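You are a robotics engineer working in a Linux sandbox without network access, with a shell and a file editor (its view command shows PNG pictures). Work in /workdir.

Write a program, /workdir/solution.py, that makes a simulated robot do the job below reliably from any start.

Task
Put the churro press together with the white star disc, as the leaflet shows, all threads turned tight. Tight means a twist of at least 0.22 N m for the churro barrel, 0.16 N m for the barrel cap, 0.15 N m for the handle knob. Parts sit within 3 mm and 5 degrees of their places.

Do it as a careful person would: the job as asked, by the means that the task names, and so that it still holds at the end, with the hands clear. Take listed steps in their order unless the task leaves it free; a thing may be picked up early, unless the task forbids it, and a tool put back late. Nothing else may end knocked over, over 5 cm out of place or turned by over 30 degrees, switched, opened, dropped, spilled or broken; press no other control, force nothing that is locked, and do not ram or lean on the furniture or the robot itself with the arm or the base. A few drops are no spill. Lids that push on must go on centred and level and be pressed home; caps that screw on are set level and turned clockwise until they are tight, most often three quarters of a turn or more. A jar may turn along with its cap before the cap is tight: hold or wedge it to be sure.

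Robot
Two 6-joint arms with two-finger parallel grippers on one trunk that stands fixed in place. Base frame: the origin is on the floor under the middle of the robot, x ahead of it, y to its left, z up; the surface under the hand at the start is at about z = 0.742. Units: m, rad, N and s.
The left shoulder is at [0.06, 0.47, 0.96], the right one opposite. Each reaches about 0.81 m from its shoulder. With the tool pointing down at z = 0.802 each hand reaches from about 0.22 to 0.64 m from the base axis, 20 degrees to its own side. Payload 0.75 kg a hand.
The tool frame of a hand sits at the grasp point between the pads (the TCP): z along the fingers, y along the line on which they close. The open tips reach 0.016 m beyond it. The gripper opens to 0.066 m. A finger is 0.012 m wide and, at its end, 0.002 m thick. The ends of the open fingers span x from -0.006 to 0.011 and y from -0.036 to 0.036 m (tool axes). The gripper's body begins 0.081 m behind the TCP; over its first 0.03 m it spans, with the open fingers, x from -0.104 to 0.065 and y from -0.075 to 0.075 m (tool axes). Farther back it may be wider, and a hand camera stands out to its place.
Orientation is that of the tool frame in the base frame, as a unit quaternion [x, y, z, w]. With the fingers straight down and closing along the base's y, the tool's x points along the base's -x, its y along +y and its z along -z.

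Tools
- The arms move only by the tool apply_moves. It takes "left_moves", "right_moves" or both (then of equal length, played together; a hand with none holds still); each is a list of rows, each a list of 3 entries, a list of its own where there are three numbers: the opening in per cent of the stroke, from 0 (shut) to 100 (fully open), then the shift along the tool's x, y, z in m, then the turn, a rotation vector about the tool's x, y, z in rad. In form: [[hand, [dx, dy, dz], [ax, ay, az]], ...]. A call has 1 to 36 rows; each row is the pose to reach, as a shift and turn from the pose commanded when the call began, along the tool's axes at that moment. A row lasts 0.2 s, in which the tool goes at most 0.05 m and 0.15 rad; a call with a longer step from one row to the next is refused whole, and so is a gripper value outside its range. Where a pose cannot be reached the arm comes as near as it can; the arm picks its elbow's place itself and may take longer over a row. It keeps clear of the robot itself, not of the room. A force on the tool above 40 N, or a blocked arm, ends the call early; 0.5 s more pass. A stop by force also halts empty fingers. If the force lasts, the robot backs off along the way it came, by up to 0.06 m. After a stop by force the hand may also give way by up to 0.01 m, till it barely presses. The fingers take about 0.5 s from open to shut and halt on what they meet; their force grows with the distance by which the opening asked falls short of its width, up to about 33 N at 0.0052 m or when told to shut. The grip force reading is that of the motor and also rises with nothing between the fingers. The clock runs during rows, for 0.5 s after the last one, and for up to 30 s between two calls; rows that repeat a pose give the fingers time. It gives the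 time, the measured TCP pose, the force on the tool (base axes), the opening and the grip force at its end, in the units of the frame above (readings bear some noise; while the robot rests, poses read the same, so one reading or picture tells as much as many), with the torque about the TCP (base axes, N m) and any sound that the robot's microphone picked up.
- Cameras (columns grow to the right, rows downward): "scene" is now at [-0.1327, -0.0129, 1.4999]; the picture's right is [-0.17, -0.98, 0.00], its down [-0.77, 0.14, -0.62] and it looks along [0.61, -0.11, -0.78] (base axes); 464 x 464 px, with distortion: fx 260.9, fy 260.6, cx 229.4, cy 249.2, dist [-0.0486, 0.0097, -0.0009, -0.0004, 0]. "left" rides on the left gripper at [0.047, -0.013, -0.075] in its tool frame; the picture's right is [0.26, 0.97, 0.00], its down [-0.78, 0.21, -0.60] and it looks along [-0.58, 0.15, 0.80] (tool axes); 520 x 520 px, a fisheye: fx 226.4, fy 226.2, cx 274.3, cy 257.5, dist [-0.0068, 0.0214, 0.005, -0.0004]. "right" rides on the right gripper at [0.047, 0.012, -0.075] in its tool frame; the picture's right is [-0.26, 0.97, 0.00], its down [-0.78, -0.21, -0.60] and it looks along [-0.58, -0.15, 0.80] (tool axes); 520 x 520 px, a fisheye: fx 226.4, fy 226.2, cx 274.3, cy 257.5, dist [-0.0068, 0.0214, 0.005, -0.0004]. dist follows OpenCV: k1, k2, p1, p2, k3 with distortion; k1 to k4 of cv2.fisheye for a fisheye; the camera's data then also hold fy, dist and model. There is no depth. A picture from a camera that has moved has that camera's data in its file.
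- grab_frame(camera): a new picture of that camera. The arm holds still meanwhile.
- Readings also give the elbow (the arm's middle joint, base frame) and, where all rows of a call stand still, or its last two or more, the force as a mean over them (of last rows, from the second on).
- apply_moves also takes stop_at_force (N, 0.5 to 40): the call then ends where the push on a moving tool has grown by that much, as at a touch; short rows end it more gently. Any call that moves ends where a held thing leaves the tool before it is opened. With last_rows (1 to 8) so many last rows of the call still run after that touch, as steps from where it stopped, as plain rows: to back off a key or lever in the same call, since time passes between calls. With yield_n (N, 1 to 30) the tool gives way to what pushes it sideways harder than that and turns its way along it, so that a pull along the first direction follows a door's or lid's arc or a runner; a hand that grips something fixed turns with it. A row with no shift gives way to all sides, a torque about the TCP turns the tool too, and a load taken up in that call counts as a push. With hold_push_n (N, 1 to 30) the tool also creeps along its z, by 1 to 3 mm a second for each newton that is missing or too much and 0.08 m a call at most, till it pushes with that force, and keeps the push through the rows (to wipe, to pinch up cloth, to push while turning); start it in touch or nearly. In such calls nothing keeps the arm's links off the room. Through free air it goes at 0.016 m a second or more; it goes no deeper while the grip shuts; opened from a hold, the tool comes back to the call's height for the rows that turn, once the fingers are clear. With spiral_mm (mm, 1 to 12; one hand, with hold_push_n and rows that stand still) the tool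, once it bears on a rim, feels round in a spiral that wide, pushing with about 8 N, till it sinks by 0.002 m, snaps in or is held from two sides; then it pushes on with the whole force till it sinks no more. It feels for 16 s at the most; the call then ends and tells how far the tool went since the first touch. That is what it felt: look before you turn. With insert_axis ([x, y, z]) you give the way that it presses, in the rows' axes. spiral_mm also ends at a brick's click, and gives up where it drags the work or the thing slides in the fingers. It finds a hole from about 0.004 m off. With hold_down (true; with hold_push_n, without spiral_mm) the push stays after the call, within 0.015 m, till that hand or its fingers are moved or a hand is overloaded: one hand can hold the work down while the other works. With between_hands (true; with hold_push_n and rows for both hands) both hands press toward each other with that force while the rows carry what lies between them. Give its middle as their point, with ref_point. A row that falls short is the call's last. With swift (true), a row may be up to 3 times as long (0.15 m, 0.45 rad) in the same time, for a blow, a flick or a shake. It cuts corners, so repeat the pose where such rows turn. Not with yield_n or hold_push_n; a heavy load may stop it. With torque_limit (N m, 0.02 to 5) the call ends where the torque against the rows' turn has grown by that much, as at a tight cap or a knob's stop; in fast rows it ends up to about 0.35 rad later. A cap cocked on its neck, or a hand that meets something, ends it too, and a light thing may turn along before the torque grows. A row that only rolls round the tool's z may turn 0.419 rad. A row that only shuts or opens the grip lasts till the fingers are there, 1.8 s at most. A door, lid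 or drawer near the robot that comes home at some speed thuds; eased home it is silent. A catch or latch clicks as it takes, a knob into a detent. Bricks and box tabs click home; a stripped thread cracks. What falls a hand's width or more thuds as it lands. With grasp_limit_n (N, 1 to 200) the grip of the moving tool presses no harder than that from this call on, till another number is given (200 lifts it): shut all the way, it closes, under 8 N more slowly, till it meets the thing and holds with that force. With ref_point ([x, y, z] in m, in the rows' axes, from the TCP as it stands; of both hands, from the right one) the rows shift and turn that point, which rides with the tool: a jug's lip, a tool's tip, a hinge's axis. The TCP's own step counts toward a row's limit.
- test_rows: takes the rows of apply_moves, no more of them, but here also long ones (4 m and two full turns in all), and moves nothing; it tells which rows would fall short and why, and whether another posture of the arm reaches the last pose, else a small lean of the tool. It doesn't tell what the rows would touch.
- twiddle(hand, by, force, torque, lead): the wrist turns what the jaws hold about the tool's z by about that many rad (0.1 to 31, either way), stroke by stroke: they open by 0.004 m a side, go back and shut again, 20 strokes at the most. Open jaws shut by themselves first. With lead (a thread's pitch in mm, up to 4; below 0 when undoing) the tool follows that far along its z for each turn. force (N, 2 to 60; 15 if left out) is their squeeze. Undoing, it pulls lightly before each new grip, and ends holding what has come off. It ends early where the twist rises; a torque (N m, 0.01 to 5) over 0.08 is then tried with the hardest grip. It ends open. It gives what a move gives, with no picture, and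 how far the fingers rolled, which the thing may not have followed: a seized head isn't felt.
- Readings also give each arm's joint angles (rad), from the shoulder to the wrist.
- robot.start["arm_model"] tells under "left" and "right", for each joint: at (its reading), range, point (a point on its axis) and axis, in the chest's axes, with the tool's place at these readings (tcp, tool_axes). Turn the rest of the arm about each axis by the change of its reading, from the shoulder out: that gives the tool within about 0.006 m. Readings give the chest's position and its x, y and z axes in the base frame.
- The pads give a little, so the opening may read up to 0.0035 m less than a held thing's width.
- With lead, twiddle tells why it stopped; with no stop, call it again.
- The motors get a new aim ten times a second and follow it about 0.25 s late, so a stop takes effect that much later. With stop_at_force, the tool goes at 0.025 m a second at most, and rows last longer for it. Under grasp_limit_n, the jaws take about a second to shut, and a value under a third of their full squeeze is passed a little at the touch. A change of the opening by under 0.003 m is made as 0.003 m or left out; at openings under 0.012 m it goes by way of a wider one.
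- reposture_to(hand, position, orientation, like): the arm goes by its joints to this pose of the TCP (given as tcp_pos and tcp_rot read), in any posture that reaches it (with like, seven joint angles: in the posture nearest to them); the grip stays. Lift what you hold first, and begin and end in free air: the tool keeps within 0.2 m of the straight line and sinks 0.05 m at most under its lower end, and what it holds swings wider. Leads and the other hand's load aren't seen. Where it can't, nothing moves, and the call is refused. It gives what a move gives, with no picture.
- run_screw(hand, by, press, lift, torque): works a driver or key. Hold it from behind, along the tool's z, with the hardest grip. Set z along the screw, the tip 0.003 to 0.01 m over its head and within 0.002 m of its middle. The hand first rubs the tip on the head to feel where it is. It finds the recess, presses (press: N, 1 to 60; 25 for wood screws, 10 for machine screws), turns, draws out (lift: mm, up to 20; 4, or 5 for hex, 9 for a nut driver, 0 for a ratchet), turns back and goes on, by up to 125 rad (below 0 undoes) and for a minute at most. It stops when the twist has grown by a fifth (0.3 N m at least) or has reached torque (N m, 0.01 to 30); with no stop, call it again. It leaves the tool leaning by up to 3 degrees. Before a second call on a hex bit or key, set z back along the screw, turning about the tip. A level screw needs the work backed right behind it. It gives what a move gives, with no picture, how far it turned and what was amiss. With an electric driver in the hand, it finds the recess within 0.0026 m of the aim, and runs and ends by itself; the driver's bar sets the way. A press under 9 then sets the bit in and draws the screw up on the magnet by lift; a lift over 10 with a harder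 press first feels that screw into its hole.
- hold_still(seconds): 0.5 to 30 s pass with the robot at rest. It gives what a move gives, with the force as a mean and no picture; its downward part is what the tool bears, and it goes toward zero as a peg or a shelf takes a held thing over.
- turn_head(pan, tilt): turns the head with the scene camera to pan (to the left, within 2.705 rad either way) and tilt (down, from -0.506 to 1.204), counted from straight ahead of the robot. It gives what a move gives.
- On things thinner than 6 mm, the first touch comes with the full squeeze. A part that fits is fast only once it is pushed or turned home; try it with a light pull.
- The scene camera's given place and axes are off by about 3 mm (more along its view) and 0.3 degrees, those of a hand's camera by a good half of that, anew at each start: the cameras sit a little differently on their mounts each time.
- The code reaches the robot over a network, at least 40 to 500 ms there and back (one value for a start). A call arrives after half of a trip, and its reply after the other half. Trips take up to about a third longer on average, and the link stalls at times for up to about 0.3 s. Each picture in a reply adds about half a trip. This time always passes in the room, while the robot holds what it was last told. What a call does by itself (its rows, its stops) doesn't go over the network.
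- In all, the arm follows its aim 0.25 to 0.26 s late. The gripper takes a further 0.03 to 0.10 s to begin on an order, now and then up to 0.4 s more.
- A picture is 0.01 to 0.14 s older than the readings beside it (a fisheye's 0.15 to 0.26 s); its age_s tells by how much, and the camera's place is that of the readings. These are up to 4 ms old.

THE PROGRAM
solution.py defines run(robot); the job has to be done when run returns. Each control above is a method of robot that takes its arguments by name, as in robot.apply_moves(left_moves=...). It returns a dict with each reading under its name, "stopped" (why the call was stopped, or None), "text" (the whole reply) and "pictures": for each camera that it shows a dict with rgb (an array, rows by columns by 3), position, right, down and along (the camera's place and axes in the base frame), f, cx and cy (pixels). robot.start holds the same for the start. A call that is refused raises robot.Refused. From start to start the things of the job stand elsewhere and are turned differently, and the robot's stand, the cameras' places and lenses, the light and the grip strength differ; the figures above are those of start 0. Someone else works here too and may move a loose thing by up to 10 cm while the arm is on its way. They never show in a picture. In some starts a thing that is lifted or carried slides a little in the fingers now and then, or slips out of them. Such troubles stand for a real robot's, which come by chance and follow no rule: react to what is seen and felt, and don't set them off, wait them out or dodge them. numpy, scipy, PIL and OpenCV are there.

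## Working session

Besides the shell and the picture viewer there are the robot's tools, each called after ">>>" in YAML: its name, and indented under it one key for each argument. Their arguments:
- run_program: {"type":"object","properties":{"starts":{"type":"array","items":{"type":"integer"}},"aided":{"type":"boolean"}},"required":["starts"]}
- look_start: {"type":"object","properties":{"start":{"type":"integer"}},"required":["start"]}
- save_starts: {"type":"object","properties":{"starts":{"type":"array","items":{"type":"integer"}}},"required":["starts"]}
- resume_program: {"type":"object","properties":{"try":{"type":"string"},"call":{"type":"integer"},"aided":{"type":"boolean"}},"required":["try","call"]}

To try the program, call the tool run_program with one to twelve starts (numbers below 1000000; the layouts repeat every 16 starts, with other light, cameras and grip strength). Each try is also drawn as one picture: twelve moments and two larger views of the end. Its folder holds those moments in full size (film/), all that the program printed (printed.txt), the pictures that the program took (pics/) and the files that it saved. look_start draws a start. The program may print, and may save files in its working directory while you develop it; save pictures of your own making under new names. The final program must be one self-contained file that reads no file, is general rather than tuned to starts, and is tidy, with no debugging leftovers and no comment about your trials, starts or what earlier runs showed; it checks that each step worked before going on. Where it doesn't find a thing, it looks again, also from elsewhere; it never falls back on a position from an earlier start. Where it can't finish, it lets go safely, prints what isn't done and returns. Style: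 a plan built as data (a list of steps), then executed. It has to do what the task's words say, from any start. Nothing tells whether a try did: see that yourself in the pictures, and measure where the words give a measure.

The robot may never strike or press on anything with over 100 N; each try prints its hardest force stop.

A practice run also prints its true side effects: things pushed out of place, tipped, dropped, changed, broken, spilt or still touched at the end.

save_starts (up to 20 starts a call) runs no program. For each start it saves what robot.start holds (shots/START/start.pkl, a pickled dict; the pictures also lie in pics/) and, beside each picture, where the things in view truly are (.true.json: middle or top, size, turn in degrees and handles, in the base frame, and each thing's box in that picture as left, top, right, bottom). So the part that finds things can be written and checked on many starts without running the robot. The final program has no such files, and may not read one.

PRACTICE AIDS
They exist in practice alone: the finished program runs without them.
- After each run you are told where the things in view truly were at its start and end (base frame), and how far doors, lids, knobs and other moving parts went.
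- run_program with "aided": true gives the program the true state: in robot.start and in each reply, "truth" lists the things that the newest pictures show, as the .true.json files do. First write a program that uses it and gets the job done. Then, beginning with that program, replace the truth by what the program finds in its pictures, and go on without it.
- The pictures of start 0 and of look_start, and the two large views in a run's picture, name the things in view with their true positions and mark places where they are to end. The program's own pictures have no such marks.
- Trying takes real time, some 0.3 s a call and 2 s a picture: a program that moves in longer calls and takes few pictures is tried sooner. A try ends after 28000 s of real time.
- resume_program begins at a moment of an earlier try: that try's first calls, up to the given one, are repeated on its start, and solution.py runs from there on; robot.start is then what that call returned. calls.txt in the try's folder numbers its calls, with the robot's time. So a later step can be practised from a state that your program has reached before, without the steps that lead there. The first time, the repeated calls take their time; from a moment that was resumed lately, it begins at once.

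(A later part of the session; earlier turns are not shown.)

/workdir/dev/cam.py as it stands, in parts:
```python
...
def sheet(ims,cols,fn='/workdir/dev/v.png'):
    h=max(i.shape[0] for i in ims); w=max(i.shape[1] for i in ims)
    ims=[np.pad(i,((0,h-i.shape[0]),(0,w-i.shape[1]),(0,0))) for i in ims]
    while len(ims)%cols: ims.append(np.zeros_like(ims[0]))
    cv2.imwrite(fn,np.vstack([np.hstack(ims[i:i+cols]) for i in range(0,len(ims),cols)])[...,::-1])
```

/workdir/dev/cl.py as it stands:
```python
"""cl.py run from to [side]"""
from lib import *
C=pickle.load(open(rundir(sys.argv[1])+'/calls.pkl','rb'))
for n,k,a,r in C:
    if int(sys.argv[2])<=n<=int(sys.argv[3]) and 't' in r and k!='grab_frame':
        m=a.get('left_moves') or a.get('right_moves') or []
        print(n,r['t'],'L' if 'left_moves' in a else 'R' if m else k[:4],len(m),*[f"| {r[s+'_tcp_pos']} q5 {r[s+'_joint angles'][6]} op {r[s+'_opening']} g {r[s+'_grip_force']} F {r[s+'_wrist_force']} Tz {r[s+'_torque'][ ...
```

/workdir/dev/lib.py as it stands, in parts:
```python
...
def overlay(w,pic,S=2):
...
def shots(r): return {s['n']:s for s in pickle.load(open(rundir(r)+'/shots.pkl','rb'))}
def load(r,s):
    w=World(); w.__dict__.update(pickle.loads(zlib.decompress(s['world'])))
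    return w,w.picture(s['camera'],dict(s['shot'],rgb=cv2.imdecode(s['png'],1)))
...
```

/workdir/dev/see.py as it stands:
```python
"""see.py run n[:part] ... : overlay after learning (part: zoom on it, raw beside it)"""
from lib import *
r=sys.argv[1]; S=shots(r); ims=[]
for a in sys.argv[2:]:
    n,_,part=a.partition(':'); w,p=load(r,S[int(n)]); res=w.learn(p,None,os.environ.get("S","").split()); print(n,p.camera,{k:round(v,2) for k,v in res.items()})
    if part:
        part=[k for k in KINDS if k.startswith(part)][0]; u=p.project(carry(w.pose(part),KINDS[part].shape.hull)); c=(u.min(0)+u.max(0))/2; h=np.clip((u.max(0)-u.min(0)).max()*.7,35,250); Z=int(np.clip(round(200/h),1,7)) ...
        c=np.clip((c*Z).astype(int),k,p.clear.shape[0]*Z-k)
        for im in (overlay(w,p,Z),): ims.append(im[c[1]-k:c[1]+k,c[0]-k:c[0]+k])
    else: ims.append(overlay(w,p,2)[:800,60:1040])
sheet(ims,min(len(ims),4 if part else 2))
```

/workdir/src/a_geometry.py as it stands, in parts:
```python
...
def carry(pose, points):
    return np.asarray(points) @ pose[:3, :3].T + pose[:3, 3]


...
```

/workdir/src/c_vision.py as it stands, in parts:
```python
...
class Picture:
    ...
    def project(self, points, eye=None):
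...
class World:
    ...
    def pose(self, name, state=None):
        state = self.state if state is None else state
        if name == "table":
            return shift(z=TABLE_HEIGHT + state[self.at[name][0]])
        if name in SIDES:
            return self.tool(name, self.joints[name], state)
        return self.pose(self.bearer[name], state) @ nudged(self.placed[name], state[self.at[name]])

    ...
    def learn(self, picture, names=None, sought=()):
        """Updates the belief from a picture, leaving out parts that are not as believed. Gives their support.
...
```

>>> run_program:
  starts: [44,45,46,47,32,33,34,35,37,39,42,43]
  aided: true

```text
start 44: the program ran to its end; ended at 1008 s after 543 calls; force stops 0; side effects: none; picture: runs/037_start44/film.png
truly, at the start (base frame, m): churro press foot middle [0.556, 0.013, 0.757], turned -169.0 degrees; star disc middle [0.445, 0.221, 0.76], turned 88.0 degrees; sealing ring middle [0.36, 0.225, 0.759], turned 88.0 degrees; plunger middle [0.476, -0.218, 0.825], turned -7.0 degrees; cross handle middle [0.293, -0.049, 0.746], turned 112.0 degrees; churro barrel middle [0.58, -0.112, 0.766], turned 88.0 degrees; barrel cap middle [0.424, -0.032, 0.749], turned -154.0 degrees; handle knob middle [0.398, 0.042, 0.748], turned -132.0 degrees; disc board middle [0.445, 0.221, 0.748], turned -92.0 degrees; ribbon disc middle [0.53, 0.218, 0.76], turned 88.0 degrees; clamp bar middle [0.497, 0.348, 0.746], turned -87.0 degrees; hoof yoke middle [0.503, 0.423, 0.775], turned -87.0 degrees
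truly, at the end (base frame, m): churro press foot middle [0.324, -0.074, 0.757], turned -141.0 degrees; plunger middle [0.323, -0.074, 0.853], turned 45.0 degrees; cross handle middle [0.323, -0.074, 0.924], turned 49.0 degrees; churro barrel middle [0.324, -0.074, 0.827], turned -64.0 degrees; barrel cap middle [0.324, -0.074, 0.888], turned -132.0 degrees; handle knob middle [0.323, -0.075, 0.941], turned -90.0 degrees; wooden post middle [0.332, 0.52, 0.753], turned -87.0 degrees; wooden brace middle [0.316, 0.72, 0.748], turned -87.0 degrees; hoof yoke middle [0.503, 0.423, 0.775], turned -87.0 degrees; ham stand board middle [0.488, 0.673, 0.763], turned -87.0 degrees; brown pizza box right front ear middle [0.505, -0.649, 0.74], turned to -0.0 degrees (shut 90.0, open 0.0); clamp bar middle [0.497, 0.348, 0.746], turned -87.0 degrees
truly, parts that move: brown pizza box right front ear turns from 90 (shut) to 0 (open) degrees: -0 at the start, -0 to -0 on the way, -0 at the end; brown pizza box inner wall turns from 90 (shut) to 0 (open) degrees: 0 at the start, 0 to 0 on the way, 0 at the end; brown pizza box wall top turns from 90 (shut) to 0 (open) degrees: -0 at the start, -0 to -0 on the way, -0 at the end
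done 13 calls 542

start 45: the program ran to its end; ended at 1521 s after 720 calls; force stops 0; side effects: none; picture: runs/037_start45/film.png
truly, at the start (base frame, m): churro press foot middle [0.467, -0.002, 0.755], turned -7.0 degrees; star disc middle [0.537, 0.139, 0.758], turned 106.0 degrees; sealing ring middle [0.455, 0.115, 0.757], turned 106.0 degrees; plunger middle [0.603, -0.18, 0.823], turned -19.0 degrees; cross handle middle [0.378, -0.005, 0.744], turned 87.0 degrees; churro barrel middle [0.624, 0.007, 0.763], turned -21.0 degrees; barrel cap middle [0.422, -0.149, 0.747], turned -67.0 degrees; handle knob middle [0.403, 0.245, 0.746], turned -29.0 degrees; disc board middle [0.537, 0.139, 0.746], turned -74.0 degrees
truly, at the end (base frame, m): churro press foot middle [0.361, -0.059, 0.755], turned -17.0 degrees; plunger middle [0.361, -0.059, 0.851], turned 9.0 degrees; cross handle middle [0.361, -0.059, 0.922], turned 99.0 degrees; churro barrel middle [0.361, -0.059, 0.825], turned 135.0 degrees; barrel cap middle [0.361, -0.059, 0.886], turned 78.0 degrees; handle knob middle [0.36, -0.059, 0.939], turned -164.0 degrees; wooden post middle [0.366, 0.527, 0.751], turned -85.0 degrees; wooden brace middle [0.344, 0.726, 0.746], turned -85.0 degrees; hoof yoke middle [0.54, 0.435, 0.773], turned -85.0 degrees
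truly, parts that move: brown pizza box inner wall turns from 90 (shut) to 0 (open) degrees: 0 at the start, 0 to 0 on the way, 0 at the end; brown pizza box right front ear turns from 90 (shut) to 0 (open) degrees: -0 at the start, -0 to -0 on the way, -0 at the end; brown pizza box wall top turns from 90 (shut) to 0 (open) degrees: -0 at the start, -0 to -0 on the way, -0 at the end
put_on cap: the cap is not where it should be
put_on cap: the cap is not where it should be
done 13 calls 719

start 46: the program ran to its end; ended at 1335 s after 705 calls; force stops 1, the hardest at 40 N; side effects: none; picture: runs/037_start46/film.png
truly, at the start (base frame, m): churro press foot middle [0.455, -0.005, 0.764], turned 98.0 degrees; star disc middle [0.49, 0.183, 0.767], turned 95.0 degrees; sealing ring middle [0.406, 0.175, 0.766], turned 95.0 degrees; plunger middle [0.504, -0.264, 0.833], turned -20.0 degrees; cross handle middle [0.326, -0.024, 0.754], turned 7.0 degrees; churro barrel middle [0.431, -0.14, 0.773], turned -83.0 degrees; barrel cap middle [0.624, -0.206, 0.756], turned -160.0 degrees; handle knob middle [0.469, 0.09, 0.756], turned 139.0 degrees; disc board middle [0.49, 0.183, 0.755], turned -85.0 degrees; ribbon disc middle [0.575, 0.191, 0.767], turned 95.0 degrees; clamp bar middle [0.519, 0.319, 0.753], turned -88.0 degrees; hoof yoke middle [0.527, 0.395, 0.782], turned -88.0 degrees
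truly, at the end (base frame, m): churro press foot middle [0.319, -0.077, 0.764], turned 137.0 degrees; cross handle middle [0.319, -0.077, 0.932], turned 49.0 degrees; churro barrel middle [0.319, -0.077, 0.834], turned -99.0 degrees; barrel cap middle [0.319, -0.077, 0.896], turned -88.0 degrees; handle knob middle [0.319, -0.078, 0.948], turned 124.0 degrees; wooden post middle [0.359, 0.497, 0.76], turned -88.0 degrees; wooden brace middle [0.349, 0.697, 0.755], turned -88.0 degrees; hoof yoke middle [0.527, 0.395, 0.782], turned -88.0 degrees; ham stand board middle [0.52, 0.645, 0.771], turned -88.0 degrees; brown pizza box right front ear middle [0.497, -0.678, 0.748], turned to -0.0 degrees (shut 90.0, open 0.0); glide ring middle [0.356, 0.795, 0.751], turned 92.0 degrees
truly, parts that move: brown pizza box right front ear turns from 90 (shut) to 0 (open) degrees: -0 at the start, -0 to -0 on the way, -0 at the end; brown pizza box inner wall turns from 90 (shut) to 0 (open) degrees: 0 at the start, 0 to 0 on the way, 0 at the end; brown pizza box wall top turns from 90 (shut) to 0 (open) degrees: -0 at the start, -0 to -0 on the way, -0 at the end; brown pizza box front wall turns from 90 (shut) to 0 (open) degrees: -0 at the start, -0 to -0 on the way, -0 at the end
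put_on cap: the right arm fell short: stopped in row 3 (right hand): the force on the tool passed its limit at 40 N (the readings are from after the stop); the commanded pose is now the measured one
put_on handle: the handle stopped 11 mm short of its place
done 13 calls 704

start 47: the program ran to its end; ended at 1092 s after 614 calls; force stops 0; side effects: none; picture: runs/037_start47/film.png
truly, at the start (base frame, m): churro press foot middle [0.515, 0.191, 0.762], turned -177.0 degrees; star disc middle [0.485, 0.309, 0.765], turned 110.0 degrees; sealing ring middle [0.405, 0.28, 0.764], turned 110.0 degrees; plunger middle [0.485, -0.152, 0.831], turned 79.0 degrees; cross handle middle [0.532, -0.038, 0.752], turned -99.0 degrees; churro barrel middle [0.361, 0.049, 0.771], turned 74.0 degrees; barrel cap middle [0.404, -0.073, 0.754], turned 147.0 degrees; handle knob middle [0.51, 0.094, 0.754], turned 4.0 degrees; disc board middle [0.485, 0.309, 0.753], turned -70.0 degrees; ribbon disc middle [0.565, 0.337, 0.765], turned 110.0 degrees; clamp bar middle [0.473, 0.442, 0.751], turned -83.0 degrees; hoof yoke middle [0.474, 0.518, 0.78], turned -83.0 degrees; wooden post middle [0.297, 0.604, 0.758], turned -83.0 degrees; leaflet middle [0.77, 0.114, 0.877], turned -85.0 degrees
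truly, at the end (base frame, m): churro press foot middle [0.324, -0.075, 0.762], turned 161.0 degrees; plunger middle [0.324, -0.075, 0.859], turned 135.0 degrees; cross handle middle [0.324, -0.075, 0.93], turned -132.0 degrees; churro barrel middle [0.324, -0.075, 0.832], turned 140.0 degrees; barrel cap middle [0.324, -0.075, 0.894], turned -66.0 degrees; handle knob middle [0.324, -0.075, 0.946], turned 3.0 degrees; wooden post middle [0.297, 0.604, 0.758], turned -83.0 degrees; hoof yoke middle [0.474, 0.518, 0.78], turned -83.0 degrees; clamp bar middle [0.473, 0.442, 0.751], turned -83.0 degrees; wooden brace middle [0.269, 0.802, 0.753], turned -83.0 degrees; brown pizza box right front ear middle [0.542, -0.553, 0.746], turned to -0.0 degrees (shut 90.0, open 0.0); ham stand board middle [0.444, 0.766, 0.769], turned -83.0 degrees
truly, parts that move: brown pizza box right front ear turns from 90 (shut) to 0 (open) degrees: -0 at the start, -0 to -0 on the way, -0 at the end; brown pizza box inner wall turns from 90 (shut) to 0 (open) degrees: 0 at the start, 0 to 0 on the way, 0 at the end; brown pizza box wall top turns from 90 (shut) to 0 (open) degrees: -0 at the start, -0 to -0 on the way, -0 at the end; brown pizza box front wall turns from 90 (shut) to 0 (open) degrees: -0 at the start, -0 to -0 on the way, -0 at the end
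done 13 calls 613

start 32: the program ran to its end; ended at 1208 s after 602 calls; force stops 0; side effects: none; picture: runs/037_start32/film.png
truly, at the start (base frame, m): churro press foot middle [0.528, -0.17, 0.759], turned 139.0 degrees; star disc middle [0.365, 0.168, 0.762], turned 88.0 degrees; sealing ring middle [0.28, 0.172, 0.761], turned 88.0 degrees; plunger middle [0.347, -0.031, 0.827], turned 10.0 degrees; cross handle middle [0.436, 0.038, 0.748], turned 152.0 degrees; churro barrel middle [0.66, -0.284, 0.767], turned 114.0 degrees; barrel cap middle [0.354, -0.18, 0.751], turned 12.0 degrees; handle knob middle [0.433, -0.165, 0.75], turned -68.0 degrees; disc board middle [0.365, 0.168, 0.75], turned -92.0 degrees; ribbon disc middle [0.45, 0.165, 0.762], turned 88.0 degrees; clamp bar middle [0.496, 0.287, 0.748], turned -92.0 degrees; hoof yoke middle [0.508, 0.362, 0.777], turned -92.0 degrees
truly, at the end (base frame, m): churro press foot middle [0.331, -0.077, 0.759], turned -166.0 degrees; cross handle middle [0.33, -0.076, 0.926], turned 48.0 degrees; churro barrel middle [0.331, -0.077, 0.829], turned 5.0 degrees; barrel cap middle [0.331, -0.077, 0.89], turned 128.0 degrees; handle knob middle [0.33, -0.076, 0.943], turned -56.0 degrees; wooden post middle [0.347, 0.475, 0.755], turned -92.0 degrees; wooden brace middle [0.35, 0.675, 0.75], turned -92.0 degrees; brown pizza box right front ear middle [0.41, -0.706, 0.742], turned to -0.0 degrees (shut 90.0, open 0.0); ham stand board middle [0.517, 0.612, 0.765], turned -92.0 degrees; glide ring middle [0.363, 0.772, 0.745], turned 88.0 degrees; hoof yoke middle [0.508, 0.362, 0.777], turned -92.0 degrees
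truly, parts that move: brown pizza box right front ear turns from 90 (shut) to 0 (open) degrees: -0 at the start, -0 to -0 on the way, -0 at the end; brown pizza box inner wall turns from 90 (shut) to 0 (open) degrees: 0 at the start, 0 to 0 on the way, 0 at the end
done 13 calls 601

start 33: the program ran to its end; ended at 1391 s after 650 calls; force stops 0; side effects: none; picture: runs/037_start33/film.png
truly, at the start (base frame, m): churro press foot middle [0.586, -0.044, 0.764], turned -85.0 degrees; star disc middle [0.412, 0.283, 0.767], turned 76.0 degrees; sealing ring middle [0.33, 0.303, 0.766], turned 76.0 degrees; plunger middle [0.474, -0.045, 0.833], turned 49.0 degrees; cross handle middle [0.366, -0.054, 0.754], turned -50.0 degrees; churro barrel middle [0.548, 0.058, 0.773], turned -178.0 degrees; barrel cap middle [0.395, 0.126, 0.756], turned -55.0 degrees; handle knob middle [0.532, 0.151, 0.756], turned -9.0 degrees; disc board middle [0.412, 0.283, 0.755], turned -104.0 degrees; ribbon disc middle [0.495, 0.262, 0.767], turned 76.0 degrees; clamp bar middle [0.519, 0.388, 0.753], turned -90.0 degrees; hoof yoke middle [0.529, 0.463, 0.782], turned -90.0 degrees; wooden post middle [0.365, 0.57, 0.76], turned -90.0 degrees
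truly, at the end (base frame, m): churro press foot middle [0.323, -0.072, 0.764], turned 108.0 degrees; plunger middle [0.324, -0.072, 0.861], turned 47.0 degrees; cross handle middle [0.323, -0.072, 0.932], turned -133.0 degrees; churro barrel middle [0.323, -0.072, 0.834], turned -31.0 degrees; barrel cap middle [0.323, -0.072, 0.896], turned -13.0 degrees; handle knob middle [0.324, -0.072, 0.948], turned 97.0 degrees; wooden post middle [0.365, 0.57, 0.76], turned -90.0 degrees; brown pizza box right front ear middle [0.466, -0.608, 0.748], turned to -0.0 degrees (shut 90.0, open 0.0); wooden brace middle [0.361, 0.77, 0.755], turned -90.0 degrees; hoof yoke middle [0.529, 0.463, 0.782], turned -90.0 degrees; disc board middle [0.411, 0.282, 0.755], turned -104.0 degrees; brown pizza box right side middle [0.466, -0.726, 0.748], turned to 0.0 degrees (shut 90.0, open 0.0); clamp bar middle [0.519, 0.388, 0.753], turned -90.0 degrees
truly, parts that move: brown pizza box right front ear turns from 90 (shut) to 0 (open) degrees: -0 at the start, -0 to -0 on the way, -0 at the end; brown pizza box right side turns from 90 (shut) to 0 (open) degrees: 0 at the start, 0 to 0 on the way, 0 at the end; brown pizza box inner wall turns from 90 (shut) to 0 (open) degrees: 0 at the start, 0 to 0 on the way, 0 at the end; brown pizza box wall top turns from 90 (shut) to 0 (open) degrees: -0 at the start, -0 to -0 on the way, -0 at the end; brown pizza box front wall turns from 90 (shut) to 0 (open) degrees: -0 at the start, -0 to -0 on the way, -0 at the end
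put_on cap: the right arm fell short: stopped in row 5 (right hand): the held thing left the tool; the commanded pose is now the measured one
done 13 calls 649

start 34: the program ran to its end; ended at 1324 s after 701 calls; force stops 0; side effects: none; picture: runs/037_start34/film.png
truly, at the start (base frame, m): churro press foot middle [0.464, 0.131, 0.766], turned 174.0 degrees; star disc middle [0.393, 0.275, 0.769], turned 92.0 degrees; sealing ring middle [0.308, 0.271, 0.768], turned 92.0 degrees; plunger middle [0.356, 0.097, 0.834], turned -86.0 degrees; cross handle middle [0.555, -0.039, 0.755], turned -176.0 degrees; churro barrel middle [0.335, -0.097, 0.774], turned 70.0 degrees; barrel cap middle [0.597, 0.122, 0.758], turned -77.0 degrees; handle knob middle [0.445, 0.388, 0.757], turned 168.0 degrees; disc board middle [0.393, 0.275, 0.757], turned -88.0 degrees; ribbon disc middle [0.478, 0.279, 0.769], turned 92.0 degrees; clamp bar middle [0.48, 0.455, 0.755], turned -83.0 degrees; hoof yoke middle [0.481, 0.53, 0.784], turned -83.0 degrees; wooden post middle [0.305, 0.617, 0.762], turned -83.0 degrees
truly, at the end (base frame, m): churro press foot middle [0.329, -0.077, 0.766], turned -171.0 degrees; cross handle middle [0.328, -0.077, 0.933], turned 46.0 degrees; churro barrel middle [0.329, -0.077, 0.836], turned -77.0 degrees; barrel cap middle [0.329, -0.077, 0.897], turned -129.0 degrees; handle knob middle [0.328, -0.077, 0.95], turned 129.0 degrees; wooden post middle [0.305, 0.617, 0.762], turned -83.0 degrees; hoof yoke middle [0.481, 0.53, 0.784], turned -83.0 degrees; clamp bar middle [0.48, 0.455, 0.755], turned -83.0 degrees; disc board middle [0.397, 0.274, 0.757], turned -87.0 degrees; wooden brace middle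 [0.276, 0.815, 0.757], turned -83.0 degrees; brown pizza box right front ear middle [0.549, -0.54, 0.749], turned to -0.0 degrees (shut 90.0, open 0.0)
truly, parts that move: brown pizza box right front ear turns from 90 (shut) to 0 (open) degrees: -0 at the start, -0 to -0 on the way, -0 at the end; brown pizza box inner wall turns from 90 (shut) to 0 (open) degrees: 0 at the start, 0 to 0 on the way, 0 at the end; brown pizza box wall top turns from 90 (shut) to 0 (open) degrees: -0 at the start, -0 to -0 on the way, -0 at the end; brown pizza box front wall turns from 90 (shut) to 0 (open) degrees: -0 at the start, -0 to -0 on the way, -0 at the end
done 13 calls 700

start 35: the program ran to its end; ended at 1362 s after 564 calls; force stops 0; side effects: none; picture: runs/037_start35/film.png
truly, at the start (base frame, m): churro press foot middle [0.568, -0.169, 0.761], turned 168.0 degrees; star disc middle [0.509, 0.162, 0.764], turned 85.0 degrees; sealing ring middle [0.424, 0.169, 0.763], turned 85.0 degrees; plunger middle [0.504, -0.264, 0.83], turned -18.0 degrees; cross handle middle [0.586, 0.036, 0.751], turned 61.0 degrees; churro barrel middle [0.367, -0.172, 0.77], turned 170.0 degrees; barrel cap middle [0.388, -0.007, 0.753], turned -96.0 degrees; handle knob middle [0.451, -0.086, 0.753], turned 177.0 degrees; disc board middle [0.509, 0.162, 0.752], turned -95.0 degrees; clamp bar middle [0.515, 0.262, 0.75], turned -89.0 degrees
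truly, at the end (base frame, m): churro press foot middle [0.329, -0.084, 0.761], turned -124.0 degrees; plunger middle [0.329, -0.085, 0.858], turned 51.0 degrees; cross handle middle [0.557, 0.008, 0.754], turned 65.0 degrees; churro barrel middle [0.329, -0.084, 0.831], turned -143.0 degrees; barrel cap middle [0.329, -0.084, 0.893], turned -90.0 degrees; handle knob middle [0.413, -0.059, 0.753], turned -117.0 degrees; wooden post middle [0.356, 0.441, 0.757], turned -89.0 degrees; wooden brace middle [0.347, 0.64, 0.752], turned -89.0 degrees; glide ring middle [0.355, 0.739, 0.748], turned 91.0 degrees; ham stand board middle [0.518, 0.587, 0.768], turned -89.0 degrees
truly, parts that move: brown pizza box inner wall turns from 90 (shut) to 0 (open) degrees: 0 at the start, 0 to 0 on the way, 0 at the end; brown pizza box right front ear turns from 90 (shut) to 0 (open) degrees: -0 at the start, -0 to -0 on the way, -0 at the end; brown pizza box wall top turns from 90 (shut) to 0 (open) degrees: -0 at the start, -0 to -0 on the way, -0 at the end
put_on barrel: the barrel is not where it should be
put_on handle: the right arm fell short: stopped in row 6 (right hand): the held thing left the tool; the commanded pose is now the measured one
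put_on handle: not to be found: handle
put_on handle: not to be found: handle
done 10 calls 563

start 37: the program ran to its end; ended at 1125 s after 620 calls; force stops 0; side effects: none; picture: runs/037_start37/film.png
truly, at the start (base frame, m): churro press foot middle [0.576, -0.242, 0.76], turned 58.0 degrees; star disc middle [0.671, 0.154, 0.763], turned 59.0 degrees; sealing ring middle [0.598, 0.198, 0.762], turned 59.0 degrees; plunger middle [0.648, -0.139, 0.828], turned 63.0 degrees; cross handle middle [0.453, -0.097, 0.749], turned 111.0 degrees; churro barrel middle [0.546, 0.056, 0.769], turned -86.0 degrees; barrel cap middle [0.36, -0.051, 0.752], turned 39.0 degrees; handle knob middle [0.432, 0.017, 0.751], turned -117.0 degrees; disc board middle [0.671, 0.154, 0.751], turned -121.0 degrees
truly, at the end (base frame, m): churro press foot middle [0.316, -0.094, 0.76], turned 44.0 degrees; plunger middle [0.316, -0.094, 0.856], turned 137.0 degrees; cross handle middle [0.315, -0.094, 0.927], turned 49.0 degrees; churro barrel middle [0.316, -0.094, 0.83], turned 150.0 degrees; barrel cap middle [0.316, -0.094, 0.891], turned 134.0 degrees; handle knob middle [0.315, -0.094, 0.944], turned -147.0 degrees; brown pizza box inner wall middle [0.253, -0.573, 0.743], turned to 0.0 degrees (shut 90.0, open 0.0); brown pizza box wall top middle [0.236, -0.594, 0.743], turned to -0.0 degrees (shut 90.0, open 0.0); brown pizza box front wall middle [0.218, -0.615, 0.743], turned to -0.0 degrees (shut 90.0, open 0.0); brown pizza box right front ear middle [0.135, -0.541, 0.743], turned to -0.0 degrees (shut 90.0, open 0.0); brown pizza box left front ear middle [0.303, -0.685, 0.743], turned to -0.0 degrees (shut 90.0, open 0.0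); brown pizza box middle [0.142, -0.702, 0.743], turned 139.0 degrees; brown pizza box right side middle [0.059, -0.63, 0.743], turned to 0.0 degrees (shut 90.0, open 0.0); brown pizza box left side middle [0.226, -0.774, 0.743], turned to 0.0 degrees (shut 90.0, open 0.0)
truly, parts that move: brown pizza box inner wall turns from 90 (shut) to 0 (open) degrees: 0 at the start, 0 to 0 on the way, 0 at the end; brown pizza box wall top turns from 90 (shut) to 0 (open) degrees: -0 at the start, -0 to -0 on the way, -0 at the end; brown pizza box front wall turns from 90 (shut) to 0 (open) degrees: -0 at the start, -0 to -0 on the way, -0 at the end; brown pizza box right front ear turns from 90 (shut) to 0 (open) degrees: -0 at the start, -0 to -0 on the way, -0 at the end; brown pizza box left front ear turns from 90 (shut) to 0 (open) degrees: -0 at the start, -0 to -0 on the way, -0 at the end; brown pizza box right side turns from 90 (shut) to 0 (open) degrees: 0 at the start, 0 to 0 on the way, 0 at the end; brown pizza box left side turns from 90 (shut) to 0 (open) degrees: 0 at the start, 0 to 0 on the way, 0 at the end
done 13 calls 619

start 39: the program ran to its end; ended at 1454 s after 660 calls; force stops 0; side effects: none; picture: runs/037_start39/film.png
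truly, at the start (base frame, m): churro press foot middle [0.551, 0.115, 0.76], turned -4.0 degrees; star disc middle [0.452, 0.271, 0.763], turned 102.0 degrees; sealing ring middle [0.369, 0.254, 0.762], turned 102.0 degrees; plunger middle [0.385, -0.16, 0.828], turned 24.0 degrees; cross handle middle [0.362, -0.044, 0.749], turned 148.0 degrees; churro barrel middle [0.505, -0.096, 0.769], turned 36.0 degrees; barrel cap middle [0.444, 0.055, 0.752], turned -98.0 degrees; handle knob middle [0.566, 0.004, 0.752], turned 37.0 degrees; disc board middle [0.452, 0.271, 0.751], turned -78.0 degrees; ribbon disc middle [0.535, 0.288, 0.763], turned 102.0 degrees; clamp bar middle [0.51, 0.387, 0.749], turned -92.0 degrees; hoof yoke middle [0.522, 0.461, 0.778], turned -92.0 degrees
truly, at the end (base frame, m): churro press foot middle [0.323, -0.054, 0.76], turned -35.0 degrees; plunger middle [0.323, -0.054, 0.856], turned 35.0 degrees; cross handle middle [0.323, -0.054, 0.927], turned -141.0 degrees; churro barrel middle [0.323, -0.054, 0.83], turned 36.0 degrees; barrel cap middle [0.323, -0.054, 0.891], turned 0.0 degrees; handle knob middle [0.323, -0.054, 0.944], turned 141.0 degrees; wooden post middle [0.361, 0.573, 0.756], turned -92.0 degrees; brown pizza box right front ear middle [0.429, -0.607, 0.744], turned to -0.0 degrees (shut 90.0, open 0.0); hoof yoke middle [0.522, 0.461, 0.778], turned -92.0 degrees; wooden brace middle [0.362, 0.774, 0.751], turned -92.0 degrees; brown pizza box right side middle [0.425, -0.724, 0.744], turned to 0.0 degrees (shut 90.0, open 0.0); clamp bar middle [0.51, 0.387, 0.749], turned -92.0 degrees; brown pizza box inner wall middle [0.541, -0.558, 0.744], turned to 0.0 degrees (shut 90.0, open 0.0); brown pizza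 box wall top middle [0.54, -0.585, 0.744], turned to -0.0 degrees (shut 90.0, open 0.0)
truly, parts that move: brown pizza box right front ear turns from 90 (shut) to 0 (open) degrees: -0 at the start, -0 to -0 on the way, -0 at the end; brown pizza box right side turns from 90 (shut) to 0 (open) degrees: 0 at the start, 0 to 0 on the way, 0 at the end; brown pizza box inner wall turns from 90 (shut) to 0 (open) degrees: 0 at the start, 0 to 0 on the way, 0 at the end; brown pizza box wall top turns from 90 (shut) to 0 (open) degrees: -0 at the start, -0 to -0 on the way, -0 at the end; brown pizza box front wall turns from 90 (shut) to 0 (open) degrees: -0 at the start, -0 to -0 on the way, -0 at the end
put_on barrel: the fingers missed the barrel
put_on knob: the knob is not where it should be
done 13 calls 659

start 42: the program ran to its end; ended at 605 s after 184 calls; force stops 0; side effects: none; picture: runs/037_start42/film.png
truly, at the start (base frame, m): churro press foot middle [0.559, -0.246, 0.765], turned 153.0 degrees; star disc middle [0.432, 0.137, 0.768], turned 99.0 degrees; sealing ring middle [0.348, 0.124, 0.767], turned 99.0 degrees; plunger middle [0.462, -0.14, 0.834], turned 71.0 degrees; cross handle middle [0.549, -0.006, 0.755], turned 174.0 degrees; churro barrel middle [0.714, -0.244, 0.774], turned 104.0 degrees; barrel cap middle [0.315, -0.271, 0.757], turned -176.0 degrees; handle knob middle [0.441, -0.264, 0.757], turned 123.0 degrees; disc board middle [0.432, 0.137, 0.756], turned -81.0 degrees; ribbon disc middle [0.516, 0.151, 0.768], turned 99.0 degrees; clamp bar middle [0.538, 0.262, 0.754], turned -91.0 degrees; hoof yoke middle [0.549, 0.337, 0.783], turned -91.0 degrees; leaflet middle [0.772, 0.054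, 0.88], turned -96.0 degrees
truly, at the end (base frame, m): churro press foot middle [0.324, -0.068, 0.765], turned -177.0 degrees; star disc middle [0.324, -0.067, 0.768], turned 85.0 degrees; sealing ring middle [0.326, -0.062, 0.783], turned 81.0 degrees; plunger middle [0.462, -0.14, 0.834], turned 71.0 degrees; cross handle middle [0.549, -0.006, 0.755], turned 174.0 degrees; churro barrel middle [0.714, -0.244, 0.774], turned 104.0 degrees; barrel cap middle [0.315, -0.271, 0.757], turned -176.0 degrees; handle knob middle [0.441, -0.264, 0.757], turned 123.0 degrees; wooden post middle [0.386, 0.447, 0.761], turned -91.0 degrees; wooden brace middle [0.384, 0.647, 0.756], turned -91.0 degrees; glide ring middle [0.395, 0.745, 0.752], turned 89.0 degrees; ham stand board middle [0.553, 0.587, 0.772], turned -91.0 degrees
truly, parts that move: brown pizza box inner wall turns from 90 (shut) to 0 (open) degrees: 0 at the start, 0 to 0 on the way, 0 at the end
drop_in ring: the left arm fell short: stopped in row 12 (left hand): the held thing left the tool; the commanded pose is now the measured one
drop_in ring: not to be found: ring
drop_in ring: not to be found: ring
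done 2 calls 183

start 43: the program ran to its end; ended at 1326 s after 624 calls; force stops 0; side effects: none; picture: runs/037_start43/film.png
truly, at the start (base frame, m): churro press foot middle [0.443, -0.013, 0.758], turned -117.0 degrees; star disc middle [0.462, 0.118, 0.761], turned 88.0 degrees; sealing ring middle [0.377, 0.121, 0.76], turned 88.0 degrees; plunger middle [0.291, -0.167, 0.827], turned -5.0 degrees; cross handle middle [0.412, -0.118, 0.748], turned -162.0 degrees; churro barrel middle [0.532, -0.231, 0.767], turned -37.0 degrees; barrel cap middle [0.397, -0.302, 0.75], turned 64.0 degrees; handle knob middle [0.565, -0.006, 0.75], turned 108.0 degrees; disc board middle [0.462, 0.118, 0.749], turned -92.0 degrees; ribbon disc middle [0.547, 0.116, 0.761], turned 88.0 degrees; clamp bar middle [0.473, 0.285, 0.747], turned -87.0 degrees; hoof yoke middle [0.479, 0.36, 0.776], turned -87.0 degrees; wooden post middle [0.308, 0.458, 0.754], turned -87.0 degrees; leaflet middle [0.734, 0.09, 0.873], turned -83.0 degrees
truly, at the end (base frame, m): churro press foot middle [0.306, -0.039, 0.758], turned -101.0 degrees; plunger middle [0.306, -0.039, 0.855], turned -53.0 degrees; cross handle middle [0.306, -0.039, 0.926], turned -141.0 degrees; churro barrel middle [0.306, -0.039, 0.828], turned -20.0 degrees; barrel cap middle [0.306, -0.039, 0.89], turned 121.0 degrees; handle knob middle [0.305, -0.039, 0.942], turned 117.0 degrees; wooden post middle [0.308, 0.458, 0.754], turned -87.0 degrees; wooden brace middle [0.293, 0.657, 0.749], turned -87.0 degrees; ham stand board middle [0.465, 0.61, 0.765], turned -87.0 degrees; glide ring middle [0.297, 0.756, 0.745], turned 93.0 degrees; hoof yoke middle [0.479, 0.36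, 0.776], turned -87.0 degrees
truly, parts that move: brown pizza box inner wall turns from 90 (shut) to 0 (open) degrees: 0 at the start, 0 to 0 on the way, 0 at the end; brown pizza box wall top turns from 90 (shut) to 0 (open) degrees: -0 at the start, -0 to -0 on the way, -0 at the end; brown pizza box front wall turns from 90 (shut) to 0 (open) degrees: -0 at the start, -0 to -0 on the way, -0 at the end
put_on knob: the knob is not where it should be
done 13 calls 623
```

```bash
cd /workdir; cat > pr <<'E'
#!/bin/bash
# pr run [before] [after]: context of each setback
X=${X:-'boar|ribb|star|ring'} W=${W:-160} ./lg $1 | grep -v -E "MARK|RECOVER|SURVEY|twist|  *> " | grep -B${2:-5} -A${3:-1} -E "PRINT [a-z_]* [a-z ]*:" | sed -E 's/^([0-9]+ = )boar.*(hand\[[^]]*\]).*(knob\[[^]]*\]).*/\1 survey \2 \3/'
E
chmod +x pr; for s in 35 45; do echo == $s; ./pr 037_start$s 6 1; done
```

```text
== 35
107 see r foot:0.86[9 -3 1] cap:0.92[10 -3 2] barr:0.66[8 -3 2] knob:0.96[9 -5 1]
112 see r foot:0.51[9 -2 1] cap:0.90[10 -3 2] barr:0.79[7 -4 2] knob:0.95[9 -5 1]
112 = 0.0482 barrel [0.367, -0.173, 0.803] yaw 170.0 tilt 92
112 SET_DOWN barrel [ 0.4 -0.14 0.75]
116 see r foot:0.88[9 -2 2] cap:0.88[10 -3 2] plun:1.00[9 -7 1] barr:0.47[8 -5 -29]
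121 see r foot:0.97[9 -3 2] cap:0.91[10 -4 2] plun:0.89[8 -6 1] barr:0.24[-158 24 35]
121 PRINT put_on barrel: the barrel is not where it should be
149 =  survey hand[10 -7 1] knob[8 -4 1]
--
447 PICK handle r -0.78 0.007
452 see r hand:0.85[11 -5 1]
454 see r hand:0.73[11 -4 1]
464 see r hand:0.74[12 -3 1]
464 = 0.0209 handle [0.585, 0.037, 0.785] yaw 63.0 tilt 1
464 SET_DOWN handle [ 0.49 -0.16 0.74]
466 PRINT put_on handle: the right arm fell short: stopped in row 6 (right hand): the held thing left the tool; the commanded pose is now the measured one
515 PRINT put_on handle: not to be found: handle
561 PRINT put_on handle: not to be found: handle
563 PRINT done 10 calls 563
== 45
369 see r foot:0.83[6 4 -1] cap:0.93[6 2 1] plun:1.00[2 1 -3] barr:0.89[6 4 -3]
369 LINE_UP cap plunger
371 see r foot:0.80[6 4 -1] cap:0.91[5 2 1] barr:1.00[6 3 -3]
371 = [-0.31 -0.6 0.71 -0.17 0.23 0.15] cap [0.36, -0.064, 0.949] yaw 58.0 tilt 1 plunger [0.367, -0.06, 0.851] yaw -2.0 tilt 1
372 LINE_UP cap barrel
374 see r foot:0.75[6 4 -1] cap:0.13[9 6 -5] plun:0.14[0 -1 -4] barr:0.72[6 4 -3]
374 PRINT put_on cap: the cap is not where it should be
396 =  survey hand[6 3 -1] knob[7 5 -1]
396 STEP 7 put_on cap t 888.5 real 1431
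397 STEADY barrel
401 see l foot:0.82[5 5 -1] plun:0.76[5 3 -2] barr:0.95[5 4 -3]
403 see l foot:0.63[5 5 -1] plun:0.87[5 3 -2] barr:0.90[5 5 -3]
405 roll -2.8 2.7999999999999803 0.027515594308094492 0.0333746463683163
407 see r foot:0.77[6 4 -1] cap:0.18[9 8 -5] plun:0.82[6 4 -2] barr:0.90[6 4 -3]
407 PRINT put_on cap: the cap is not where it should be
429 =  survey hand[6 3 -2] knob[7 5 -1]
```

```bash
cd /workdir; for s in 46 39 43 42; do echo == $s; ./pr 037_start$s 4 0; done; X='boar|ribb|star|ring|hand|knob' W=190 ./lg 037_start45 | sed -n '/CHECK_SEATED . *.* plunger/,/^369/p' | grep -E "plun" ; cd dev; S=barrel python see.py 037_start35 112 116; cp v.png v1.png
```

```text
== 46
348 LINE_UP cap barrel
350 see r foot:0.89[-2 -1 1] cap:0.88[-3 -2 3] plun:0.70[-3 -1 1] barr:0.85[-2 -1 -1]
353 see r foot:0.84[-2 -0 1] cap:0.87[-3 -2 2] plun:0.60[-3 -1 0] barr:0.91[-2 -0 -1]
353 = [-0.01 -0.25 0.26 0.43 -0.21 0.09] cap [0.324, -0.073, 0.906] yaw -125.0 tilt 0 barrel [0.323, -0.074, 0.834] yaw -132.0 tilt 0
356 PRINT put_on cap: the right arm fell short: stopped in row 3 (right hand): the force on the tool passed its limit at 40 N (the readings are from after the s
--
502 = [-0.15 -0.05 1.24 -0.17 -0.01 0.03] handle [0.319, -0.078, 0.963] yaw 50.0 tilt 1 plunger [0.32, -0.076, 0.861] yaw 50.0 tilt 0
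507 see r foot:0.91[-2 -1 -0] cap:0.86[-3 -2 4] hand:0.86[-2 -2 1] barr:1.00[-3 -1 1]
515 see r foot:0.75[-2 -1 1] cap:0.94[-3 -2 4] hand:0.85[-3 -2 0] plun:0.73[-3 -2 3] barr:1.00[-3 -1 2]
524 see r foot:0.79[-2 -2 1] cap:0.90[-4 -3 3] hand:0.88[-3 -1 0] plun:0.92[-4 -2 3] barr:1.00[-3 -2 2]
524 PRINT put_on handle: the handle stopped 11 mm short of its place
== 39
98 see s foot:0.76[-2 -2 -1] cap:0.95[-1 -0 -1] hand:0.98[-3 -2 -1] plun:0.84[-0 -3 -0] barr:0.85[-1 2 -1]
98 PICK barrel l -1.30 0.1
100 see l cap:0.69[-1 0 -0] barr:0.76[0 0 -0] knob:0.92[-0 1 -0]
102 see l barr:0.60[0 -0 -0] knob:0.82[-1 1 -0]
116 PRINT put_on barrel: the fingers missed the barrel
--
477 STEP 11 put_on knob t 1051.7 real 1722
478 see s foot:0.80[-4 0 1] cap:0.84[-4 0 2] hand:0.94[-4 0 1] plun:1.00[-4 0 1] barr:0.91[-4 0 0] knob:0.96[-3 -0 1]
478 PICK knob r 0.52 0.0095
480 see r knob:0.00[67 -11 1]
480 PRINT put_on knob: the knob is not where it should be
== 43
415 STEP 11 put_on knob t 879.4 real 1607
416 see s foot:0.78[-2 2 0] cap:0.88[-2 2 -0] hand:0.94[-1 2 -1] plun:0.91[-2 2 -1] barr:0.91[-2 2 -1]
416 PICK knob r -0.52 0.0095
418 see r knob:0.00[59 53 -0]
418 PRINT put_on knob: the knob is not where it should be
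== 42
67 see l hand:0.68[10 -3 1] barr:0.84[10 -6 2]
69 see l hand:0.64[10 -4 1] barr:0.73[10 -6 2]
82 see l hand:0.76[14 -5 1] barr:0.82[9 -6 2]
82 = 0.0067 ring [0.349, 0.122, 0.803] yaw 99.0 tilt 1
84 PRINT drop_in ring: the left arm fell short: stopped in row 12 (left hand): the held thing left the tool; the commanded pose is now the measured one
135 PRINT drop_in ring: not to be found: ring
181 PRINT drop_in ring: not to be found: ring
346 CHECK_SEATED right plunger
347 see r foot:0.81[6 4 -2] plun:0.68[6 4 -2] barr:0.94[6 4 -3]
347 = [0.1 0.14 0.38] plunger [0.367, -0.06, 0.851] yaw -2.0 tilt 1 barrel [0.366, -0.061, 0.825] yaw 122.0 tilt 0
349 see s foot:0.84[5 4 -2] cap:0.83[6 3 -2] plun:0.80[6 4 -2] barr:0.77[6 3 -3] 
363 see l foot:0.81[5 3 -1] plun:0.86[5 3 -1] barr:0.65[5 3 -3]
365 see l foot:0.60[6 3 -1] plun:0.76[3 -3 -6] barr:0.73[6 3 -3]
369 see r foot:0.83[6 4 -1] cap:0.93[6 2 1] plun:1.00[2 1 -3] barr:0.89[6 4 -3]
112 right {'board': 0.96, 'foot': 0.51, 'cap': 0.9, 'barrel': 0.79, 'knob': 0.95}
116 right {'board': 0.91, 'foot': 0.88, 'cap': 0.88, 'plunger': 1.0, 'barrel': 0.47}
```

View /workdir/dev/v1.png

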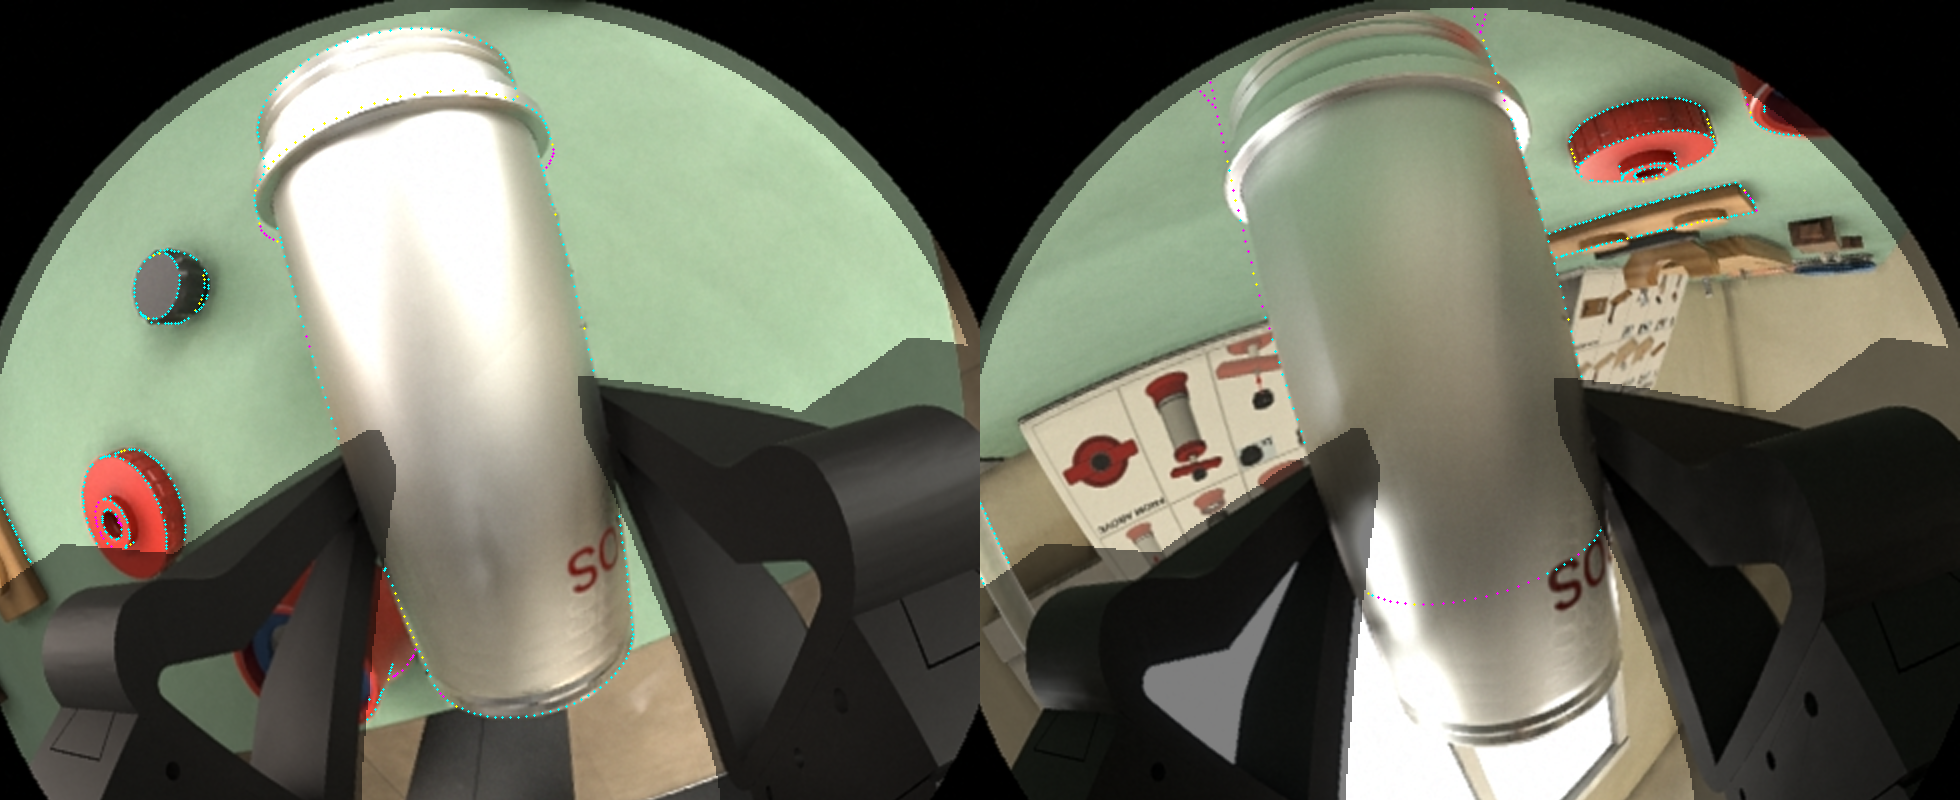

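```bash
cd /workdir; grep -h "= 0.00[0-9]* ring" runs/03[67]*/log.txt | awk '{printf "%s ",$3}'; echo; grep "END ring" runs/037_start42/log.txt; grep "END handle" runs/037_start35/log.txt; cd dev; python cl.py 037_start46 353 359 right | cut -c1-110; python cl.py 037_start46 502 524 right | cut -c1-110;  X='boar|ribb|star|ring|foot|barr|cap' W=190 ../lg 037_start46 | sed -n '/^524 PRINT/,/STEP 11/p' | grep -E " = |STEP|PICK" | grep -v boar; python - <<'E'
from lib import *
ims=[]
def crop(r,n,part,pt,Z,learn=True):
    w,p=load(r,shots(r)[n]); 
    if learn: w.learn(p)
    c=p.project(carry(w.pose(part),pt))*Z; ims.append(cv2.getRectSubPix(overlay(w,p,Z),(420,420),tuple(map(float,c))))
crop('037_start45',374,'cap',(0,0,0),1); crop('037_start45',365,'plunger',(0,0,.13),2); crop('037_start42',82,'ring',(0,0,0),2); crop('037_start46',524,'handle',(0,0,.01),4)
sheet(ims,4)
E
```

```text
0.007 0.0068 0.007 0.0066 0.0065 0.0066 0.007 0.007 0.0067 0.0068 0.0067 0.0067 0.0069 0.007 
184 END ring [0.326, -0.062, 0.783] yaw 81.0 tilt 22
564 END handle [0.557, 0.008, 0.754] yaw 65.0 tilt 90
354 696.6 R 6 | [0.3231 -0.0701 0.9133] q5 -0.124 op 0.0564 g 32.9 F [-1.2 -2.0 6.7] Tz 0.04
355 697.9 R 3 | [0.322 -0.07 0.9111] q5 -0.124 op 0.0561 g 32.6 F [1.0 1.6 4.3] Tz 0.0
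356 698.7 repo 0 | [0.322 -0.07 0.9111] q5 -0.124 op 0.0561 g 32.7 F [2.2 2.9 1.1] Tz 0.02
357 699.6 R 1 | [0.3221 -0.07 0.9111] q5 -0.124 op 0.0561 g 32.4 F [2.3 2.5 1.2] Tz 0.03
358 701.0 R 4 | [0.3221 -0.07 0.9111] q5 -0.124 op 0.0561 g 32.4 F [1.5 2.7 1.7] Tz 0.03
359 705.0 R 17 | [0.3214 -0.07 0.9894] q5 -0.124 op 0.0561 g 32.7 F [2.5 3.7 1.2] Tz -0.04
503 974.6 R 6 | [0.3187 -0.0754 0.9682] q5 0.129 op 0.0211 g 32.9 F [-0.4 -1.6 1.3] Tz 0.0
504 976.4 R 6 | [0.319 -0.0751 0.965] q5 0.129 op 0.0211 g 33.4 F [1.3 0.1 9.6] Tz 0.04
505 978.2 R 6 | [0.3196 -0.0741 0.965] q5 0.131 op 0.0211 g 33.1 F [-1.8 -2.7 9.7] Tz -0.02
506 979.5 R 3 | [0.3195 -0.0746 0.9649] q5 0.131 op 0.0211 g 33.3 F [-1.1 -0.3 12.0] Tz -0.02
508 981.1 R 3 | [0.319 -0.0758 0.9645] q5 0.131 op 0.0211 g 33.5 F [-1.7 -1.9 16.0] Tz -0.02
509 984.1 R 12 | [0.3186 -0.0763 0.9645] q5 0.272 op 0.0211 g 32.9 F [-2.6 -0.8 15.3] Tz 0.01
510 987.2 R 12 | [0.319 -0.0763 0.9645] q5 -0.012 op 0.0211 g 33.2 F [-1.5 -3.0 15.6] Tz -0.03
511 990.2 R 12 | [0.3175 -0.0768 0.9556] q5 0.922 op 0.0211 g 33.2 F [-1.5 -2.0 6.0] Tz 0.03
512 993.2 R 12 | [0.3187 -0.0769 0.9553] q5 0.14 op 0.0211 g 32.7 F [3.5 6.0 10.9] Tz -0.02
513 995.1 R 6 | [0.3203 -0.0733 0.9555] q5 0.129 op 0.0211 g 33.4 F [1.3 1.7 13.7] Tz 0.05
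514 996.3 R 3 | [0.3202 -0.0747 0.9554] q5 0.129 op 0.0211 g 33.0 F [-1.2 -1.9 11.4] Tz -0.02
516 998.0 R 3 | [0.3197 -0.0756 0.9553] q5 0.129 op 0.0211 g 32.3 F [2.0 4.7 18.6] Tz 0.02
517 1001.0 R 12 | [0.3194 -0.0755 0.9552] q5 0.271 op 0.0211 g 33.1 F [-0.8 -0.7 16.7] Tz -0.02
518 1004.1 R 12 | [0.3196 -0.0759 0.9552] q5 -0.019 op 0.0211 g 33.0 F [-1.7 -2.4 15.6] Tz -0.01
519 1007.1 R 12 | [0.32 -0.0759 0.9552] q5 0.911 op 0.0211 g 32.9 F [-0.2 -0.3 16.5] Tz 0.07
520 1010.1 R 12 | [0.3191 -0.0746 0.9554] q5 -0.663 op 0.0211 g 32.6 F [2.0 3.9 17.8] Tz -0.01
521 1013.2 R 12 | [0.3194 -0.0754 0.9551] q5 0.119 op 0.0211 g 32.4 F [-1.1 0.3 16.0] Tz 0.11
522 1015.0 R 6 | [0.3192 -0.0741 0.9553] q5 0.131 op 0.0211 g 33.2 F [-2.5 -5.9 5.7] Tz 0.03
523 1016.2 R 3 | [0.3192 -0.0752 0.9549] q5 0.129 op 0.0211 g 32.6 F [2.3 2.2 16.4] Tz -0.02
541 STEP 10 put_on handle t 1064.2 real 2024
549 = [ 0.15 0.3 1. 0.14 -0.32 0.2 ] handle [0.319, -0.076, 0.96] yaw 50.0 tilt 1 plunger [0.32, -0.076, 0.861] yaw 50.0 tilt 0
559 = [0.75 0.02 0.47] handle [0.32, -0.076, 0.932] yaw 50.0 tilt 0 plunger [0.32, -0.076, 0.861] yaw 50.0 tilt 0
560 STEP 11 put_on knob t 1102.5 real 2065
```

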